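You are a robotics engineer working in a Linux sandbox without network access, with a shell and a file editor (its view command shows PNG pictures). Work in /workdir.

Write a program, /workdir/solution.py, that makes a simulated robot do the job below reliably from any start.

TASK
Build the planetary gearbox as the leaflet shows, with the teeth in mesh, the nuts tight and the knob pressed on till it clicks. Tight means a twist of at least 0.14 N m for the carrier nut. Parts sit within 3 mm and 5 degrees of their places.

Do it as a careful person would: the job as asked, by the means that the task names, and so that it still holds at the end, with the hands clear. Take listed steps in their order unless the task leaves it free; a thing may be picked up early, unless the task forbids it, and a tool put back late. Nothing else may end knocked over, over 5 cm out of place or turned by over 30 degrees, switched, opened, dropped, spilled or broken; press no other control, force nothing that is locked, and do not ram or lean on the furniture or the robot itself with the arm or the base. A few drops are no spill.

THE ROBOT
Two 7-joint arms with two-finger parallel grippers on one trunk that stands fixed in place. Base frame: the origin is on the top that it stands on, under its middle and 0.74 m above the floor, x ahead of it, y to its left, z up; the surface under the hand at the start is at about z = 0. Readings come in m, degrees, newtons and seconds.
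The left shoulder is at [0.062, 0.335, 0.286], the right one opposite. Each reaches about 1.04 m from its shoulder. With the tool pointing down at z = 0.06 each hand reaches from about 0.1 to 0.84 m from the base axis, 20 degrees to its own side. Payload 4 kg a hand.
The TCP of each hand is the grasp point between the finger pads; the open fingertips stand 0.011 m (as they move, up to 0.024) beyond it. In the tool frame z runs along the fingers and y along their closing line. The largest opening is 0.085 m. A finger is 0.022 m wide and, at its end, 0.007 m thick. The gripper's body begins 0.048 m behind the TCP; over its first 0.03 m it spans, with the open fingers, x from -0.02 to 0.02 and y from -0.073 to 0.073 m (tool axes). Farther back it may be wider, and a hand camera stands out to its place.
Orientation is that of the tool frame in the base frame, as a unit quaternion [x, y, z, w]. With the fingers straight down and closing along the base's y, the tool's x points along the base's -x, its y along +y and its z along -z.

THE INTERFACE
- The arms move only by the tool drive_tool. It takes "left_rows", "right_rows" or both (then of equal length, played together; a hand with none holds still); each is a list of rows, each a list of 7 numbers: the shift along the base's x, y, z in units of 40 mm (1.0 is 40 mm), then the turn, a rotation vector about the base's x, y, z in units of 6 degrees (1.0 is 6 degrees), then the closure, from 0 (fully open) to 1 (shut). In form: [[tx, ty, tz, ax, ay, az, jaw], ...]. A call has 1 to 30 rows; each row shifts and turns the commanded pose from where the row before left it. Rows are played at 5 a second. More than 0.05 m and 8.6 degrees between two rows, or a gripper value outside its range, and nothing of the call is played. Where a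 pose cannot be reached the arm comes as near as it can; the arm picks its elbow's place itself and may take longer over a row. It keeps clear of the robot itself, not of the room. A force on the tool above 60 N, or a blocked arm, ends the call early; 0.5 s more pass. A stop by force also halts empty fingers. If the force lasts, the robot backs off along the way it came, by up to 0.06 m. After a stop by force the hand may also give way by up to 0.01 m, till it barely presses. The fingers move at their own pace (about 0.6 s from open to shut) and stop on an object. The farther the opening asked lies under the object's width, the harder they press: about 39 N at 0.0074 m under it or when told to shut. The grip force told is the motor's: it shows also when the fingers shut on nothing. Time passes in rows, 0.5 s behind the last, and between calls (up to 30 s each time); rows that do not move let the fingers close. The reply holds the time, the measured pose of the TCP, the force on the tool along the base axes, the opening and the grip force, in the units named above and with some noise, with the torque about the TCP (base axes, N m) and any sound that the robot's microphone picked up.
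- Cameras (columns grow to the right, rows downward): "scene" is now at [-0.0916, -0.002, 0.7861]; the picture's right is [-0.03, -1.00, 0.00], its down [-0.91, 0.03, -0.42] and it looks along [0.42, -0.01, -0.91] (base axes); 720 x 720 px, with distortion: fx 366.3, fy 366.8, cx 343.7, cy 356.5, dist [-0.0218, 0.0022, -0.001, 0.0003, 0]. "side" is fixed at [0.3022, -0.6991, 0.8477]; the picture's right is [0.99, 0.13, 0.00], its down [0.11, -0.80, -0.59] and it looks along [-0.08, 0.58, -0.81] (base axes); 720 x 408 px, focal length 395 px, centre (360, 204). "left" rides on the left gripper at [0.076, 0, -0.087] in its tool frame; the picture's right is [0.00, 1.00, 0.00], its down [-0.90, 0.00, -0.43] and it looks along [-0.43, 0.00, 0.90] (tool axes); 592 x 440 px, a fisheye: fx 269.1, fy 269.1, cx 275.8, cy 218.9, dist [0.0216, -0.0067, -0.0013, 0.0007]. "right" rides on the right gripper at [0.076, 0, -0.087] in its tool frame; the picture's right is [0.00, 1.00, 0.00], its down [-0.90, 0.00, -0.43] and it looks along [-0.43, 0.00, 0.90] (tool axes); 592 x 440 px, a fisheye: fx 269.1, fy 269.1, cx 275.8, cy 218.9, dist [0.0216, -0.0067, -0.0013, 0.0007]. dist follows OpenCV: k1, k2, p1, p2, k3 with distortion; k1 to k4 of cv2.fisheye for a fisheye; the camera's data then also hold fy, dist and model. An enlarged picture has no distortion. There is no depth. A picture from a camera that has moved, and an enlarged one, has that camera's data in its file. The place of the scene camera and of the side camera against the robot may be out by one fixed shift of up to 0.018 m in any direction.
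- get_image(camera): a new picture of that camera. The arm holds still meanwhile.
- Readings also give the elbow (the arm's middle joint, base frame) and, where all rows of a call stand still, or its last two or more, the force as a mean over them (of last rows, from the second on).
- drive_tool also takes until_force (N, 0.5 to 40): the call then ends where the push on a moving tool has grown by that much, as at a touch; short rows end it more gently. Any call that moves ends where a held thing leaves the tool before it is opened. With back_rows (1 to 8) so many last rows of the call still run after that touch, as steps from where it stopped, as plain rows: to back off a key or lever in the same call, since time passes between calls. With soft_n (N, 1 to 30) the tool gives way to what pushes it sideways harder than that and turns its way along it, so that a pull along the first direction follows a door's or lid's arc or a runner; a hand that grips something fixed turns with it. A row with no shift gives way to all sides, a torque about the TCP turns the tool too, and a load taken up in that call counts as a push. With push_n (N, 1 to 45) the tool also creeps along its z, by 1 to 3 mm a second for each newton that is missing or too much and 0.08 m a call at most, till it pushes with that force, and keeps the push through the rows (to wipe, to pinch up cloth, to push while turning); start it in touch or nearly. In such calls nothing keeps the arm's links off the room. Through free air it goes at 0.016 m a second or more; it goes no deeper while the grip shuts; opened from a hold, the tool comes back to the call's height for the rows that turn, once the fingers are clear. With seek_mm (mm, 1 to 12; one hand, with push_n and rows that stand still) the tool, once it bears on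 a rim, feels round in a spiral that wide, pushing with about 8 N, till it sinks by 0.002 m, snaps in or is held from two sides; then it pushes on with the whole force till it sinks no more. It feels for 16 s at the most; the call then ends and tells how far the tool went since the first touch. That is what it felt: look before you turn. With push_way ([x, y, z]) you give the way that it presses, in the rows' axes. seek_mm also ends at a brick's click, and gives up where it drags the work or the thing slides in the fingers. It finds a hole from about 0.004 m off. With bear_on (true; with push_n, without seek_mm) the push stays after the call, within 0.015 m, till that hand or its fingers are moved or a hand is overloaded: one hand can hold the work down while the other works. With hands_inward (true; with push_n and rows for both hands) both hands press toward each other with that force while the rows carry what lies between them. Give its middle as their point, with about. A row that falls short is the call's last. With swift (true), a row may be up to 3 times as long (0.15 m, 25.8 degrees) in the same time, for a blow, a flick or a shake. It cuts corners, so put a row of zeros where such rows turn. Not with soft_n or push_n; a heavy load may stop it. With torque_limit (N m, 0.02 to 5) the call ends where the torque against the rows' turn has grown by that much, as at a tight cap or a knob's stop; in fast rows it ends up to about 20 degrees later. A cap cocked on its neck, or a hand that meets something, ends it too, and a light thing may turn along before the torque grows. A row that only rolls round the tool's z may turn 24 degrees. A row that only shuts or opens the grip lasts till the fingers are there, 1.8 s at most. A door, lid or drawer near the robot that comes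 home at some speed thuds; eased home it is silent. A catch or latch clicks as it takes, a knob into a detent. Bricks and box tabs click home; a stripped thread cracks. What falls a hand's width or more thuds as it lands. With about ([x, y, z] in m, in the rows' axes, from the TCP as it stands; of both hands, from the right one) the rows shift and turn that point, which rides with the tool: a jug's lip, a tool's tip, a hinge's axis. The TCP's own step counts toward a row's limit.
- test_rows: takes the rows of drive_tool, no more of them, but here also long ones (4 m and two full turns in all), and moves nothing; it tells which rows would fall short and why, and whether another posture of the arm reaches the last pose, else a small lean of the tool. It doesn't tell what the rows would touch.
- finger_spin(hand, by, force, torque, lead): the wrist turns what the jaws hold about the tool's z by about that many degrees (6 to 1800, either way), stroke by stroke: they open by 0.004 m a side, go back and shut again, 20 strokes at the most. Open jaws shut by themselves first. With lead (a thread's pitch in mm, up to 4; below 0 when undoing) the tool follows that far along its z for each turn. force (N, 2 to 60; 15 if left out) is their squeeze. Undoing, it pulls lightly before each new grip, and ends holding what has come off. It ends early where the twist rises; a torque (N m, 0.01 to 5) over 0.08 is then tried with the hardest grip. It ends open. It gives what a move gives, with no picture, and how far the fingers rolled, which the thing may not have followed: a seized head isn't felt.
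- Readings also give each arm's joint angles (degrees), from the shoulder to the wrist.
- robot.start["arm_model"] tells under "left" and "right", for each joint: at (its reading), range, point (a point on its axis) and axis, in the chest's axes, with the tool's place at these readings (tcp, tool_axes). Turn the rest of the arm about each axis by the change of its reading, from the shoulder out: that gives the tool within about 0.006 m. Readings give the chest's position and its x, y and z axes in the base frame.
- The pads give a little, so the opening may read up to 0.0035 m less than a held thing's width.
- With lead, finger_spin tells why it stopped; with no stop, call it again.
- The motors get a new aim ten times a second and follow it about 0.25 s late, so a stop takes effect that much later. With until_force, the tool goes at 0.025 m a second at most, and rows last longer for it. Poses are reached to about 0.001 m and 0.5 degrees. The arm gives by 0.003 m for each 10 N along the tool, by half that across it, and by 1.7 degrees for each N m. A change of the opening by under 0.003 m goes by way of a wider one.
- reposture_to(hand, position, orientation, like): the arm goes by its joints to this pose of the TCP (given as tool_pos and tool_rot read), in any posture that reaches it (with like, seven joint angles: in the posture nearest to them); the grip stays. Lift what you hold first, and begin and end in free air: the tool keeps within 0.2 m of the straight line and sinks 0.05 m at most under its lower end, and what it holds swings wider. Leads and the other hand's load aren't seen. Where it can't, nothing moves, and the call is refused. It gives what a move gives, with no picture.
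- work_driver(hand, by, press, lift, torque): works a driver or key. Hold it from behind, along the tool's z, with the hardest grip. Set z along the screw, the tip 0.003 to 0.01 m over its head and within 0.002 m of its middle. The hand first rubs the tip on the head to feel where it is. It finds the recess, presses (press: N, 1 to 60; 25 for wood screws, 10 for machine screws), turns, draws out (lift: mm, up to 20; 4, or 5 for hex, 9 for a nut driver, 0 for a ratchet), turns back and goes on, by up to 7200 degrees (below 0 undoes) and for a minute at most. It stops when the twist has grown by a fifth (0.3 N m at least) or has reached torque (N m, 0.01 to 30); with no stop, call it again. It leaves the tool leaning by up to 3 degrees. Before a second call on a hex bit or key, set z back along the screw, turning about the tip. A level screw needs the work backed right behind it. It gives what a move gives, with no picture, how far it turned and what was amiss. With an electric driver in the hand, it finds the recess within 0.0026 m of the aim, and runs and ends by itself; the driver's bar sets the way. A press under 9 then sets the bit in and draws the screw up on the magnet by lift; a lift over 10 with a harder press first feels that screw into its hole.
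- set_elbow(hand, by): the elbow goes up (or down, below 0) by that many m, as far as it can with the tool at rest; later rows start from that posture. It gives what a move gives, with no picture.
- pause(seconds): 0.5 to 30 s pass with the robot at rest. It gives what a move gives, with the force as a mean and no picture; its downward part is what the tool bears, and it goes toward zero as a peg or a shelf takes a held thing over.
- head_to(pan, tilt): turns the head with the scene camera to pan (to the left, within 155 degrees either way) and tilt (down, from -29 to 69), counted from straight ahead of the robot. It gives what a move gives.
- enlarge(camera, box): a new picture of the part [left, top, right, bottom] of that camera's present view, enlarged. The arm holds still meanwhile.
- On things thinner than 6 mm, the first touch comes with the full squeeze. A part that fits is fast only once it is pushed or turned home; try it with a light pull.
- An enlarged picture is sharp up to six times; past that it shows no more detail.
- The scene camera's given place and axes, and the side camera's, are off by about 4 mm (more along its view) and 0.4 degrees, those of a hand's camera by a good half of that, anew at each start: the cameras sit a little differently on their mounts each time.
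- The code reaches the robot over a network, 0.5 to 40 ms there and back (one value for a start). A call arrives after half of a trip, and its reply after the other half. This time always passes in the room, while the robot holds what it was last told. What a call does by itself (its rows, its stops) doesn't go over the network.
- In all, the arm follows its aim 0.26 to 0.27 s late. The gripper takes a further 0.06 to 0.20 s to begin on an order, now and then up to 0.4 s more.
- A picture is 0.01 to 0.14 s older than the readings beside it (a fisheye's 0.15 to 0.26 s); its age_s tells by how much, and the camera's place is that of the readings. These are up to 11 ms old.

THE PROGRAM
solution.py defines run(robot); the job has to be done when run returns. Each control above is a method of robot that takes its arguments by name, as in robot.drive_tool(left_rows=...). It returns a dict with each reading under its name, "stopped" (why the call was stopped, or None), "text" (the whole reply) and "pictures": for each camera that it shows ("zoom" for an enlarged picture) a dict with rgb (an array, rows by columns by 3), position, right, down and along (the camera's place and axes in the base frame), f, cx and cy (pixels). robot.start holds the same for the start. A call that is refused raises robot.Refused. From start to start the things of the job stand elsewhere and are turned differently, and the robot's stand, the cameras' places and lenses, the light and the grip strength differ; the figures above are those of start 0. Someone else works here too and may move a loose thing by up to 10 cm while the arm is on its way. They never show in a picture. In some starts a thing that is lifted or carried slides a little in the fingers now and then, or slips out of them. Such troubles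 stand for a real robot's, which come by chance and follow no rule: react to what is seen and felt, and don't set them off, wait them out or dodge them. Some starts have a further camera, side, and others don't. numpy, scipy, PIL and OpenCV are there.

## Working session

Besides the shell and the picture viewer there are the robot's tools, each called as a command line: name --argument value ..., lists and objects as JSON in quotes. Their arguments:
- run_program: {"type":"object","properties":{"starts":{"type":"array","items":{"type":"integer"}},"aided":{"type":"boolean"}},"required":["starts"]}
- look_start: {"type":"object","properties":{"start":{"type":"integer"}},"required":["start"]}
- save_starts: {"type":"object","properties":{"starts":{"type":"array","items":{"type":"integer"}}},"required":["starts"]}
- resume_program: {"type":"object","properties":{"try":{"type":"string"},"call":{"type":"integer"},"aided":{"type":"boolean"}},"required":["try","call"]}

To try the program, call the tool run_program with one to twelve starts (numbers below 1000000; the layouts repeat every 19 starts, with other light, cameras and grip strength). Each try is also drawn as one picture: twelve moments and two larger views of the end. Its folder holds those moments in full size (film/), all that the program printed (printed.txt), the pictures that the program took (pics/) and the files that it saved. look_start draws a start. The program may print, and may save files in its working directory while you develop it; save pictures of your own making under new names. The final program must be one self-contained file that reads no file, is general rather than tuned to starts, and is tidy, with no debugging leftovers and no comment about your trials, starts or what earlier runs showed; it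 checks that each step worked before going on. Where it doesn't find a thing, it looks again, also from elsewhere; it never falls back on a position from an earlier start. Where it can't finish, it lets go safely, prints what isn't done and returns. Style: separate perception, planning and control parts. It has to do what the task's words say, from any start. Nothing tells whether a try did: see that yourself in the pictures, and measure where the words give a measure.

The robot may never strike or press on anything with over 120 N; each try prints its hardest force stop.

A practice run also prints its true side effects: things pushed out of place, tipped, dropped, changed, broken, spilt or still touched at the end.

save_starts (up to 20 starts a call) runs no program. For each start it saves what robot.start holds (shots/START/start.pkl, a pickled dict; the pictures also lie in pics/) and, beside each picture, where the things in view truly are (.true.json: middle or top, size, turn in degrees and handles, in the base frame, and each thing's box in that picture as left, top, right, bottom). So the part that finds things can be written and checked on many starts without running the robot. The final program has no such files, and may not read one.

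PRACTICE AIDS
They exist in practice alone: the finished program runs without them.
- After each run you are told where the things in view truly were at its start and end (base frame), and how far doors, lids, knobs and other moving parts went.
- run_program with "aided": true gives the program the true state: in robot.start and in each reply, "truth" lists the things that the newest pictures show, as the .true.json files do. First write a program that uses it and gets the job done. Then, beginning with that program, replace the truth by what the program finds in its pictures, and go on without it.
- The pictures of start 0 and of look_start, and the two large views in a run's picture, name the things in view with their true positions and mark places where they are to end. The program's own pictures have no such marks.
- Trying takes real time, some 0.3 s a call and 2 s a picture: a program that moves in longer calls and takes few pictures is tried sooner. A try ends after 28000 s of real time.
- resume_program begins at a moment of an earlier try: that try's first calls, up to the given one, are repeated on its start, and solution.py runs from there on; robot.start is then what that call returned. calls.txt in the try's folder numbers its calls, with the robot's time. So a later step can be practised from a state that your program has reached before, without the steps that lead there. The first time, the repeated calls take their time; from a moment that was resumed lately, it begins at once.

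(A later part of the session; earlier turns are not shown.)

```bash
cd /workdir; ls; ls src dev runs; cat src/a_kit.py
```

```text
dev
pics
runs
shots
solution.py
src
start0
dev:
e1.py
e10.py
e11.py
e2.py
e3.py
e4.py
e5.py
e6.py
e7.py
e8.py
e9.py
k0.py
lib0.py
sheet.py
start0.pkl
t0.py
v0.py

runs:
002_start16
003_start0
004_start0
005_start0
006_start0
007_start0
008_start0
009_start0
010_start0
011_start0
012_start0
013_start0
014_start0
015_start0
016_start0
017_start0

src:
a_kit.py
b_vision.py
"""Builds the planetary gearbox that the leaflet shows.

The file runs from the kit's measures over perception and planning to control.
Lengths are in m and angles in degrees, in the base frame unless said otherwise.
"""
from dataclasses import dataclass, field
from functools import cached_property

import cv2
import numpy as np
from scipy.ndimage import gaussian_filter1d
from scipy.optimize import least_squares
from scipy.spatial.transform import Rotation

MM = 0.001
UP = np.array([0.0, 0.0, 1.0])


class Setback(Exception):
    """A step went wrong in a way that another attempt may mend."""


# ======================================================================
# Geometry
# ======================================================================

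def unit(angle):
    """The level unit vector with this heading."""
    a = np.radians(angle)
    return np.stack([np.cos(a), np.sin(a), np.zeros_like(a)], -1)


def heading_of(vector):
    return np.degrees(np.arctan2(vector[..., 1], vector[..., 0]))


def nearest(angle, to, period=360):
    """The angle, shifted by whole periods to lie nearest to another."""
    return to + (angle - to + period / 2) % period - period / 2


def spin(axis, angle):
    """Rotation matrices about a unit axis."""
    x, y, z = axis
    k = np.array([[0, -z, y], [z, 0, -x], [-y, x, 0]])
    a = np.radians(angle)[..., None, None]
    return np.eye(3) + np.sin(a) * k + (1 - np.cos(a)) * (k @ k)


def rotation_between(first, second):
    """The rotation vector, in degrees, that takes one set of axes to another."""
    return Rotation.from_matrix(second @ np.swapaxes(first, -1, -2)).as_rotvec(degrees=True)


def level_distance(a, b):
    return np.linalg.norm(np.asarray(a)[..., :2] - np.asarray(b)[..., :2], axis=-1)


# ======================================================================
# The kit
# ======================================================================

PLATE_HALF, PLATE_TOP = 76 * MM, 14 * MM
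PIN_CIRCLE, PIN_TOP = 36 * MM, 60 * MM
PIN_ANGLES = (0, 120, 240)
RACK_PITCH, RACK_TOP, PEG_TOP = 44 * MM, 6 * MM, 12 * MM


def circles(*rows):
    """Level circles (x, y, radius, z), from mm."""
    return np.array(rows, float) * MM


def around(distance, radius, z, count=3):
    """Rows for circles() that stand evenly round the axis."""
    return [(*distance * unit(a)[:2], radius, z) for a in np.arange(count) * 360 / count]


@dataclass(frozen=True, eq=False)
class Part:
    """A part of the kit, upright, with the origin in the middle of its foot."""
    name: str
    count: int
    colour: str
    rims: np.ndarray      # circular edges that show from above
    paint: np.ndarray     # circles that lie on faces of its colour
    solids: np.ndarray    # upright cylinders that make up its bulk, by their top circles
    width: float          # between the pads
    tips: float           # height of the fingertips over its foot
    ledge: float = 0.0    # height that the fingers have to stay above
    offset: float = 0.0   # from its axis to the TCP, along the closing line
    period: float = 0.0   # turn after which it looks the same, if it isn't round

    @property
    def radius(self):
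        return (np.hypot(self.solids[:, 0], self.solids[:, 1]) + self.solids[:, 2]).max()


RING = Part('ring gear', 1, 'blue',
            rims=circles((0, 0, 66, 14.5), (0, 0, 57.7, 15)),
            paint=circles((0, 0, 62, 15)),
            solids=circles(*around(58.5, 7.5, 15, 40)),
            width=14.8 * MM, tips=6 * MM, offset=58.5 * MM)
BEARING = Part('bearing', 5, 'dark',
               rims=circles((0, 0, 6.3, 7), (0, 0, 9.09, 7)),
               paint=circles((0, 0, 7.7, 7)),
               solids=circles((0, 0, 11, 7)),
               width=22 * MM, tips=2 * MM)
SUN = Part('sun gear', 1, 'yellow',
           rims=circles((0, 0, 13.8, 21.8), (0, 0, 2.6, 48)),
           paint=circles((0, 0, 11.5, 22), (0, 0, 9, 22)),
           solids=circles((0, 0, 20.5, 11), (0, 0, 14, 22), (0, 0, 4, 48)),
           width=28 * MM, tips=13.5 * MM, ledge=11 * MM)
PLANET = Part('planet gear', 3, 'orange',
              rims=circles((0, 0, 14, 21.7), (0, 0, 4.4, 22)),
              paint=circles((0, 0, 12, 22), (0, 0, 7, 22)),
              solids=circles((0, 0, 20.5, 11), (0, 0, 14, 22)),
              width=28 * MM, tips=14.5 * MM, ledge=11 * MM)
CARRIER = Part('carrier', 1, 'green',
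               rims=circles((0, 0, 14.95, 11), (0, 0, 11.9, 10.8), *around(36, 2.8, 7)),
               paint=circles((0, 0, 13.4, 11), *around(36, 5.5, 7), *around(23, 4, 7)),
               solids=circles((0, 0, 15, 11), *around(22, 8, 7), *around(36, 8.3, 7)),
               width=59.5 * MM, tips=1.5 * MM, offset=14.6 * MM, period=120)
NUT = Part('nut', 3, 'dark',
           rims=circles((0, 0, 4.3, 14.4), (0, 0, 2.67, 14.4)),
           paint=circles((0, 0, 5.5, 14), (0, 0, 8, 14)),
           solids=circles((0, 0, 10, 14.4)),
           width=19.5 * MM, tips=6.5 * MM)
KNOB = Part('knob', 1, 'red',
            rims=circles((0, 0, 15.95, 15.5), (0, 0, 13, 17.7)),
            paint=circles((0, 0, 14, 17), (0, 0, 8, 18)),
            solids=circles((0, 0, 18, 11), (0, 0, 16, 18)),
            width=32 * MM, tips=10 * MM, ledge=8.5 * MM)
PARTS = (RING, BEARING, SUN, PLANET, CARRIER, NUT, KNOB)

BASE_SOLIDS = circles(*[(x, y, 11, 14) for x in np.linspace(-67, 67, 11) for y in np.linspace(-67, 67, 11)],
                      *around(68.7, 2.5, 18, 90), (0, 0, 4, 22), *around(36, 4, 60))
RACK_SOLIDS = circles(*[(x, 0, 22, 6) for x in np.linspace(-92, 92, 11)],
                      *[(x, 0, 11, 21) for x in np.arange(-2, 3) * 44])


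@dataclass(frozen=True, eq=False)
class Seat:
    """Where a part belongs on the base. Heights are those of its foot."""
    name: str
    part: Part
    pin: object           # the pin's angle on the base, or None for the middle
    entry: float          # where it meets the top of what it goes onto
    release: float        # how far the fingers can guide it
    height: float         # where it ends
    facings: tuple        # headings of the hand, from the pin's, that keep the fingers clear


def on_pins(name, part, entry, release, height):
    return [Seat(f'{name} on pin {k + 1}', part, pin, entry * MM, release * MM, height * MM, (0, 180))
            for k, pin in enumerate(PIN_ANGLES)]


def in_middle(name, part, entry, release, height, facings=range(0, 360, 60)):
    return [Seat(name, part, None, entry * MM, release * MM, height * MM, tuple(facings))]


LEAFLET = (in_middle('ring gear in the rim', RING, 18, 14, 14, range(0, 360, 10))
           + in_middle('bearing on the stub', BEARING, 22, 15.5, 15)
           + on_pins('bearing', BEARING, 60, 28.5, 15)
           + in_middle('sun gear on its bearing', SUN, 22, 15.5, 15)
           + on_pins('planet gear', PLANET, 60, 15.5, 15)
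           + in_middle('carrier on the pins', CARRIER, 60, 39.5, 39, range(30, 360, 60))
           + on_pins('nut', NUT, 60, 51.5, 46)
           + in_middle('bearing in the carrier', BEARING, 63, 49, 44.5)
           + in_middle('knob on the shaft', KNOB, 63, 52, 52))


@dataclass(eq=False)
class Thing:
    """Something seen on the table: a part, the base or the rack."""
    kind: object                  # a Part, 'base' or 'rack'
    foot: np.ndarray
    yaw: float = 0.0
    exact: bool = False           # measured close up
    lean: np.ndarray = field(default_factory=lambda: np.eye(3))

    def place(self, points):
        """Points of its own frame in the base frame."""
        return self.foot + points @ (self.lean @ spin(UP, np.float64(self.yaw))).T

    def solids(self):
        """Its bulk as upright cylinders (x, y, radius, top)."""
        if self.kind is CARRIER and not self.exact:
            own = circles((0, 0, 45, 11))
        elif isinstance(self.kind, Part):
            own = self.kind.solids
        else:
            own = BASE_SOLIDS if self.kind == 'base' else RACK_SOLIDS
        tops = self.place(own[:, [0, 1, 3]])
        return np.column_stack([tops[:, :2], own[:, 2], tops[:, 2]])
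```

```bash
cd /workdir; cat src/b_vision.py
```

```text
# ======================================================================
# Perception: cameras and colours
# ======================================================================

# Log ratios red/green and blue/green, less those of the table top.
HUES = {'table': (0, 0), 'grey': (0.15, 0.15), 'blue': (-0.2, 0.5), 'yellow': (0.27, -0.85),
        'orange': (0.68, -0.45), 'red': (1.08, 0.03), 'green': (-0.48, -0.26)}
LABELS = {name: k for k, name in enumerate([*HUES, 'dark', 'unseen'])}


def remap(image, pixels, outside=np.nan):
    """Samples a float image at pixels of any shape."""
    flat = pixels.reshape(-1, 2).astype(np.float32)
    grid = np.resize(flat, (len(flat) // 1000 + 1, 1000, 2))
    values = cv2.remap(image, grid, None, cv2.INTER_LINEAR, borderValue=[outside] * 4)
    return values.reshape(-1, *image.shape[2:])[:len(flat)].reshape(pixels.shape[:-1] + image.shape[2:])


def chroma(log):
    return np.stack([log[..., 0] - log[..., 1], log[..., 2] - log[..., 1]], -1)


class Camera:
    """What has been learnt about a camera: its error on the mount and how it renders the table's colour."""

    def __init__(self):
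        self.error = np.zeros(6)      # shift (m) and turn (rad) in its own axes
        self.shift = np.zeros(3)      # shift in the base frame
        self.table = None
        self.calibrated = False


class View:
    """A picture with its geometry."""

    def __init__(self, picture, camera):
        self.picture, self.camera = picture, camera
        u, _, vt = np.linalg.svd(np.array([picture['right'], picture['down'], picture['along']]).T)
        self.given_axes = u @ vt
        self.given_origin = np.array(picture['position'], float)

    def frame(self, error=None):
        error = self.camera.error if error is None else error
        origin = self.given_origin + self.given_axes @ error[:3] + self.camera.shift
        return origin, self.given_axes @ Rotation.from_rotvec(error[3:]).as_matrix()

    @property
    def origin(self):
        return self.frame()[0]

    def project(self, points, error=None):
        """Pixels of points; far outside the picture for those behind the camera."""
        origin, axes = self.frame(error)
        local = (points - origin) @ axes
        depth = np.maximum(local[..., 2], 1e-6)
        x, y = local[..., 0] / depth, local[..., 1] / depth
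        picture = self.picture
        if picture.get('model') == 'fisheye':
            k, r = picture['dist'], np.hypot(x, y) + 1e-12
            t = np.arctan(r)
            gain = np.where(t < 1.05, t * (1 + k[0] * t**2 + k[1] * t**4 + k[2] * t**6 + k[3] * t**8) / r, 100)
            x, y = x * gain, y * gain
        elif 'dist' in picture:
            k1, k2, p1, p2, k3 = picture['dist']
            s = np.minimum(x * x + y * y, 4)
            gain = 1 + k1 * s + k2 * s**2 + k3 * s**3
            x, y = x * gain + 2 * p1 * x * y + p2 * (s + 2 * x * x), y * gain + p1 * (s + 2 * y * y) + 2 * p2 * x * y
        pixels = np.stack([picture['cx'] + picture['f'] * x, picture['cy'] + picture.get('fy', picture['f']) * y], -1)
        return np.clip(pixels - 0.5, -1e4, 1e4)

    def sample(self, image, points, outside=np.nan):
        return remap(image, self.project(points), outside)

    def scale(self, point):
        """Pixels per m at a point."""
        return self.picture['f'] / np.linalg.norm(point - self.origin)

    @cached_property
    def log(self):
        return np.log(cv2.GaussianBlur(self.picture['rgb'].astype(np.float32), (0, 0), 0.6) + 8)

    def learn_table_colour(self, points):
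        """Takes the commonest greenish colour at these points for the table's."""
        log = self.sample(self.log, points).reshape(-1, 3)
        log = log[(chroma(log) < -0.02).all(1) & (log[:, 1] > 4.2)]
        if len(log) > 300:
            self.camera.table = np.median(log, 0)
        return len(log) > 300

    def labels(self, log, light):
        """The colour class of each log colour, where the bare table has this log brightness."""
        hue = chroma(log - self.camera.table)
        shade = log.max(-1) - light
        nearest_hue = np.stack([np.linalg.norm(hue - h, axis=-1) for h in HUES.values()]).argmin(0)
        dull = (nearest_hue <= LABELS['grey']) | (shade < -1.5)
        labels = np.where(dull & (shade < -0.62), LABELS['dark'], nearest_hue)
        return np.where(np.isnan(shade), LABELS['unseen'], labels).astype(np.uint8)

    def mask(self, colour):
        """Where the picture has a colour, as a float image."""
        if colour == 'dark':
            light = np.percentile(self.log.max(-1), 95)
            return (self.log.max(-1) < min(light, self.camera.table[1] + 0.2) - 0.55).astype(np.float32)
        return (self.labels(self.log, self.camera.table[1] - 0.6) == LABELS[colour]).astype(np.float32)


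# ======================================================================
# Perception: the table from afar
# ======================================================================

CELL = 2.5 * MM
MAP = np.stack(np.meshgrid(np.arange(-0.5, 1.0, CELL), np.arange(-1.0, 1.0, CELL), [0.008], indexing='ij'), -1)[:, :, 0]


def disc(radius):
    size = 2 * int(round(radius / CELL)) + 1
    return cv2.getStructuringElement(cv2.MORPH_ELLIPSE, (size, size))


def cell_of(point):
    index = np.round((np.asarray(point)[:2] - MAP[0, 0, :2]) / CELL).astype(int)
    return tuple(np.clip(index, 0, np.array(MAP.shape[:2]) - 1))


def hidden_by(spheres, origin):
    """The map cells that these spheres (x, y, z, radius) hide from a point."""
    rays = (MAP[::3, ::3] - origin).astype(np.float32)
    rays /= np.linalg.norm(rays, axis=-1, keepdims=True)
    hidden = np.zeros(rays.shape[:2], bool)
    for centre, radius in zip((spheres[:, :3] - origin).astype(np.float32), spheres[:, 3]):
        distance = np.linalg.norm(centre)
        if distance > 1.2 * radius + 0.01:
            hidden |= rays @ centre > np.sqrt(distance**2 - radius**2)
    return cv2.resize(hidden.astype(np.uint8), MAP.shape[1::-1], interpolation=cv2.INTER_NEAREST) > 0


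class Overview:
    """A picture laid out on the table's plane and sorted into colours."""

    def __init__(self, view, robot_spheres):
        self.view = view
        if view.camera.table is None and not view.learn_table_colour(MAP[200:400:2, 200:600:2]):
            raise Setback('the table is not in view')
        log = view.sample(view.log, MAP)
        plain = view.labels(log, view.camera.table[1] - 0.4) == LABELS['table']
        self.table = cv2.morphologyEx(plain.astype(np.uint8), cv2.MORPH_OPEN, disc(0.008)) > 0
        weight = cv2.blur(self.table.astype(np.float32), (41, 41))
        total = cv2.blur(np.where(self.table, log[..., 1], 0).astype(np.float32), (41, 41))
        self.labels = view.labels(log, (total + 0.02 * view.camera.table[1]) / (weight + 0.02))
        self.masked = hidden_by(robot_spheres, view.origin) | (self.labels == LABELS['unseen'])
        sharp = view.picture['f'] * view.origin[2] / ((MAP - view.origin)**2).sum(-1) > 1 / (4.5 * MM)
        self.clear = sharp & (cv2.dilate(self.masked.astype(np.uint8), disc(0.025)) == 0)

    def blobs(self, colour, allowed, gaps=CELL):
        """The patches of a colour, each as the map points in it."""
        mask = ((self.labels == LABELS[colour]) & allowed).astype(np.uint8)
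        count, index, stats, _ = cv2.connectedComponentsWithStats(cv2.morphologyEx(mask, cv2.MORPH_CLOSE, disc(gaps)))
        for k in range(1, count):
            if stats[k, cv2.CC_STAT_AREA] * CELL**2 > (7 * MM)**2:
                yield MAP[index == k]

    def things(self, room):
        """What lies on the open table."""
        free = room.open_table(MAP)
        found = []
        for part, least, most in ((RING, 0.07, 0.16), (SUN, 0.02, 0.075), (PLANET, 0.02, 0.075),
                                  (CARRIER, 0.04, 0.11), (KNOB, 0.018, 0.065)):
            for points in self.blobs(part.colour, free, 2 * CELL):
                centre, (length, _), _ = bounding_box(points)
                if least < length < most and len(points) * CELL**2 > (15 * MM)**2:
                    centre = circle_centre(points) if part is RING else points.mean(0)
                    found.append(Thing(part, centre * [1, 1, 0]))
        free &= ~self.masked
        for points in self.blobs('grey', free):
            centre, (length, breadth), yaw = bounding_box(points)
            if 0.13 < length < 0.19 and breadth > 0.11 and len(points) * CELL**2 > 0.5 * length * breadth:
                found.append(Thing('base', centre, yaw))
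        small = []
        for points in self.blobs('dark', free, 2 * CELL):
            centre, (length, breadth), yaw = bounding_box(points)
            if 0.19 < length < 0.26 and 0.025 < breadth < 0.07:
                found.append(Thing('rack', centre, yaw))
            elif 0.012 < length < 0.04 and breadth > 0.009 and self.table_share(centre, 0.03) > 0.4:
                small.append(Thing(NUT, centre))
        bulk = np.vstack([thing.solids() for thing in found] + [np.zeros((0, 4))])
        return found + [thing for thing in small if (level_distance(bulk, thing.foot) > bulk[:, 2] + 0.008).all()]

    def table_share(self, centre, radius):
        return np.mean([self.labels[cell_of(centre + radius * unit(a))] == LABELS['table'] for a in range(0, 360, 20)])


def bounding_box(points):
    """Middle, (length, breadth) and heading of the least rectangle round some points."""
    (x, y), (a, b), angle = cv2.minAreaRect(points[:, :2].astype(np.float32))
    return np.array([x, y, 0]), (max(a, b) + CELL, min(a, b) + CELL), angle if a >= b else angle + 90


def circle_centre(points):
    terms = np.column_stack([2 * points[:, :2], np.ones(len(points))])
    return np.append(np.linalg.lstsq(terms, (points[:, :2]**2).sum(1), rcond=None)[0][:2], 0)


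def camera_shift(origin, seen, known):
    """The shift of a camera that takes the places it has seen to the known ones."""
    pairs = [(a.foot, b.foot) for a in seen for b in known
             if a.kind == b.kind and level_distance(a.foot, b.foot) < 0.035]
    if not pairs:
        return np.zeros(3)
    a, b = np.array(pairs).transpose(1, 0, 2)

    def misfit(shift):
        moved = origin + shift + (a - origin) * (origin[2] + shift[2]) / origin[2]
        return np.concatenate([(moved - b)[:, :2].ravel() / 0.003, shift / 0.015])

    return least_squares(misfit, np.zeros(3), loss='soft_l1').x


def read_room(overviews, shoulders):
    """The table's edges and the leaflet's foot, from where the table's colour shows."""
    table = np.any([overview.table for overview in overviews], 0).astype(np.uint8)
    count, index, stats, _ = cv2.connectedComponentsWithStats(table)
    table = np.isin(index, [k for k in range(1, count) if stats[k, cv2.CC_STAT_AREA] * CELL**2 > 0.01])
    if table.sum() * CELL**2 < 0.25:
        raise Setback('too little of the table is in view')
    centre, (length, depth), yaw = bounding_box(MAP[table])
    ahead = unit(nearest(yaw + 90, heading_of(centre), 180))
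    across = np.cross(UP, ahead)
    edges = [(normal, normal @ centre + size / 2)
             for normal, size in ((ahead, depth), (-ahead, depth), (across, length), (-across, length))]
    far = edges[0][1]
    along, back = MAP[table] @ across, far - MAP[table] @ ahead
    bins = np.round(along / 0.01).astype(int)
    columns = np.array([(b * 0.01, back[bins == b].min()) for b in np.unique(bins)])
    notch = columns[(columns[:, 1] > 0.12) & (columns[:, 1] < 0.32)]
    leaflet = None
    if len(notch) > 15:
        notch = notch[abs(notch[:, 1] - np.median(notch[:, 1])) < 0.02]
        notch = notch[abs(notch[:, 0] - np.median(notch[:, 0])) < 0.3]
        leaflet = (far - np.median(notch[:, 1]), notch[:, 0].min(), notch[:, 0].max())
    walls = [(normal, limit) for normal, limit in edges if (limit - shoulders @ normal).min() > 0.2]
    return Room(edges, walls, leaflet)


# ======================================================================
# Perception: parts and base close up
# ======================================================================

def on_circles(rows, count):
    """Points on level circles, and the outward normals there."""
    normals = np.tile(unit(np.arange(count) * 360 / count), (len(rows), 1))
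    rows = np.repeat(rows, count, 0)
    return rows[:, [0, 1, 3]] + normals * rows[:, 2:3], normals


class Matcher:
    """Scores places of a model by the edges and colours that a picture has there."""

    def __init__(self, view, near, blur):
        self.view = view
        scale = view.scale(near)
        self.sigma = max(blur * scale, 0.7)
        smooth = cv2.GaussianBlur(view.log, (0, 0), self.sigma)
        gx, gy = (cv2.Sobel(smooth, cv2.CV_32F, *order, scale=self.sigma / 8) for order in ((1, 0), (0, 1)))
        xx, yy, xy = (gx * gx).sum(-1), (gy * gy).sum(-1), (gx * gy).sum(-1)
        self.edges = np.stack([xx - yy, 2 * xy], -1) / (xx + yy + 0.035**2)[..., None]

    def edge_score(self, points, normals, shifts):
        """For each shift, how well the picture's edges run along those of the model."""
        middle = points + shifts.mean(0)
        run = self.view.project(middle + np.cross(UP, normals) * MM) - self.view.project(middle)
        angle = 2 * np.arctan2(run[:, 0], -run[:, 1])
        found = self.view.sample(self.edges, points + shifts[:, None], 0)
        return np.maximum(found[..., 0] * np.cos(angle) + found[..., 1] * np.sin(angle), 0).mean(1)

    def part_score(self, thing, shifts, mask):
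        (rims, normals), (paint, _) = on_circles(thing.kind.rims, 24), on_circles(thing.kind.paint, 12)
        painted = self.view.sample(mask, thing.place(paint) + shifts[:, None], 0).mean(1)
        scores = painted.copy()
        worth = painted >= 0.6 * painted.max()
        scores[worth] += 2 * self.edge_score(thing.place(rims), thing.place(normals) - thing.foot, shifts[worth])
        return scores


def find_edges(view, image, points, normals, span, falling=False):
    """Looks along each normal for the clearest edge. Gives its pixel, the normal in pixels per m, and its strength."""
    steps = np.linspace(-span, span, 33)
    profile = view.sample(image, points[:, None] + steps[:, None] * normals[:, None])
    slope = gaussian_filter1d(profile, 1.3, axis=1, order=1, mode='nearest')
    strength = np.nan_to_num(-slope if falling else np.linalg.norm(slope, axis=-1))
    k = (strength * (1 - 0.5 * (steps / span)**2))[:, 1:-1].argmax(1) + 1
    a, b, c = (strength[np.arange(len(k)), k + d] for d in (-1, 0, 1))
    offset = steps[k] + (steps[1] - steps[0]) * np.clip(0.5 * (a - c) / np.minimum(a - 2 * b + c, -1e-9), -1, 1)
    run = view.project(points + np.cross(UP, normals) * MM) - view.project(points)
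    across = run[:, ::-1] * [1, -1] / (np.linalg.norm(run, axis=1, keepdims=True) + 1e-9)
    return view.project(points + offset[:, None] * normals), across / view.scale(points.mean(0)), b * (b >= np.maximum(a, c))


def refine_part(view, thing, slack, hinge):
    """Fits a part's rims to the picture. Gives the part and the share of the rims that found their edge.

    slack holds how far it may lie from the guess: along z (m), and turned about the hinge and across it (degrees).
    """
    points, normals = on_circles(thing.kind.rims, 60)
    top = UP * thing.kind.rims[0, 3]
    priors = np.array([0.01, 0.01, slack[0], slack[1], slack[2], 10 if thing.kind.period else 0.001])

    def posed(x):
        x = x * priors
        lean = Rotation.from_rotvec(x[3] * hinge + x[4] * np.cross(UP, hinge), degrees=True).as_matrix() @ thing.lean
        return Thing(thing.kind, thing.foot + x[:3] + (thing.lean - lean) @ top, thing.yaw + x[5], True, lean)

    x = np.zeros(6)
    wide = 2.5 if thing.kind is RING else 1
    for span in np.array([1.1, 0.8, 0.6]) * MM * wide:
        now = posed(x)
        pixels, across, strength = find_edges(view, view.log, now.place(points), now.place(normals) - now.foot, span)
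        seen = strength > 0.12 * span / MM / 16

        def misfit(x):
            return ((view.project(posed(x).place(points)) - pixels) * across).sum(1)[seen] / (0.15 * MM * wide)

        def robust(x):
            e = misfit(x)
            return np.concatenate([0.4 * np.sign(e) * np.sqrt(np.log1p(e * e)), x])

        x = least_squares(robust, x, diff_step=1e-4, x_scale=0.1, max_nfev=25).x
    return posed(x), (abs(misfit(x)) < 1.5).sum() / len(points)


def locate_part(view, guess, span, heights=(0,), slack=(0.3 * MM, 0.1, 0.1), hinge=unit(0), turn=0, shun=()):
    """Searches for a part within span of the guess, at these heights over it and turned by up to turn.

    Places near the things in shun are passed over. Gives None if the part isn't there.
    """
    part = guess.kind
    step = (1.2 if part in (RING, CARRIER) else 0.8) * MM
    matcher, mask = Matcher(view, guess.foot, 0.45 * step), view.mask(part.colour)
    line = np.arange(-int(span / step), int(span / step) + 1) * step
    best, best_score = None, -1
    for height in heights:
        shifts = np.stack(np.meshgrid(line, line, [height]), -1).reshape(-1, 3)
        for other in shun:
            shifts = shifts[np.linalg.norm(guess.foot + shifts - other.foot, axis=1) > 0.012]
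        for yaw in guess.yaw + np.arange(-turn, turn + 1, 2) if len(shifts) else ():
            scores = matcher.part_score(Thing(part, guess.foot, yaw, lean=guess.lean), shifts, mask)
            if scores.max() > best_score:
                best, best_score = Thing(part, guess.foot + shifts[scores.argmax()], yaw, lean=guess.lean), scores.max()
    if best is None:
        return None
    thing, support = refine_part(view, best, slack, hinge)
    painted = view.sample(mask, thing.place(on_circles(part.paint, 24)[0]), 0).mean()
    return thing if support > 0.4 and painted > 0.5 else None


def plate_edges():
    along = np.linspace(-0.07, 0.07, 50)
    normals = np.repeat(unit(np.arange(4) * 90.0), len(along), 0)
    return normals * PLATE_HALF + np.cross(UP, normals) * np.tile(along, 4)[:, None] + UP * PLATE_TOP, normals


def greyness(view):
    """An image that is 1 on bare metal, 0 on the table and undefined on other colours."""
    log = cv2.GaussianBlur(view.log, (0, 0), 0.8) - view.camera.table.astype(np.float32)
    grey = np.array(HUES['grey'], np.float32)
    hue = chroma(log)
    share = hue @ grey / (grey @ grey)
    other = (np.linalg.norm(hue - np.clip(share, -0.5, 1.3)[..., None] * grey, axis=-1) > 0.2) | (log.max(-1) < -1.5)
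    return np.where(other, np.nan, np.clip(share, 0, 1)).astype(np.float32)


def locate_base(views, guess, spans=(4, 2, 1.5), calibrate=False):
    """Fits the outline of the base's plate, and with calibrate the camera's error too. None if it isn't there."""
    points, normals = plate_edges()
    camera = views[0].camera
    images = [greyness(view) for view in views]
    priors = np.array([0.03, 0.03, 10] + [0.003] * 3 + [0.007] * 3)
    start = camera.error

    def posed(x):
        x = x * priors[:len(x)]
        return Thing('base', guess.foot + [x[0], x[1], 0], guess.yaw + x[2], True), start + x[3:] if calibrate else start

    x = np.zeros(9 if calibrate else 3)
    for span in np.array(spans) * MM:
        base, camera.error = posed(x)
        outline, outward = base.place(points), base.place(normals) - base.foot
        edges = []
        for view, image in zip(views, images):
            pixels, across, strength = find_edges(view, image, outline, outward, span, falling=True)
            edges.append((view, pixels, across, strength > min(0.3 * span / MM / 16, 0.1)))

        def misfit(x):
            base, error = posed(x)
            return np.concatenate([((view.project(base.place(points), error) - pixels) * across).sum(1)[seen]
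                                   for view, pixels, across, seen in edges])

        def robust(x):
            e = misfit(x) / (span / 6)
            return np.concatenate([0.4 * np.sign(e) * np.sqrt(np.log1p(e * e)), x])

        x = least_squares(robust, x, diff_step=1e-4, x_scale=0.1, max_nfev=30).x
    sides = np.concatenate([np.flatnonzero(seen) // 50 for *_, seen in edges])[abs(misfit(x)) < 0.5 * MM]
    fitted = min(np.sum(sides % 2 == 0), np.sum(sides % 2 == 1)) >= 12 * len(views)
    base, camera.error = posed(x) if fitted else (None, start)
    return base


def turn_to_pins(views, base):
    """The base, turned by the quarter turns that put its pins where the pictures have them."""
    points, normals = on_circles(circles(*around(36, 5.9, 15), *around(36, 1.6, 60)), 24)
    matchers = [Matcher(view, base.foot, 0.4 * MM) for view in views]
    turned = [Thing('base', base.foot, base.yaw + 90 * k, True) for k in range(4)]
    return max(turned, key=lambda b: sum(m.edge_score(b.place(points), b.place(normals) - b.foot, np.zeros((1, 3)))[0]
                                         for m in matchers))
```

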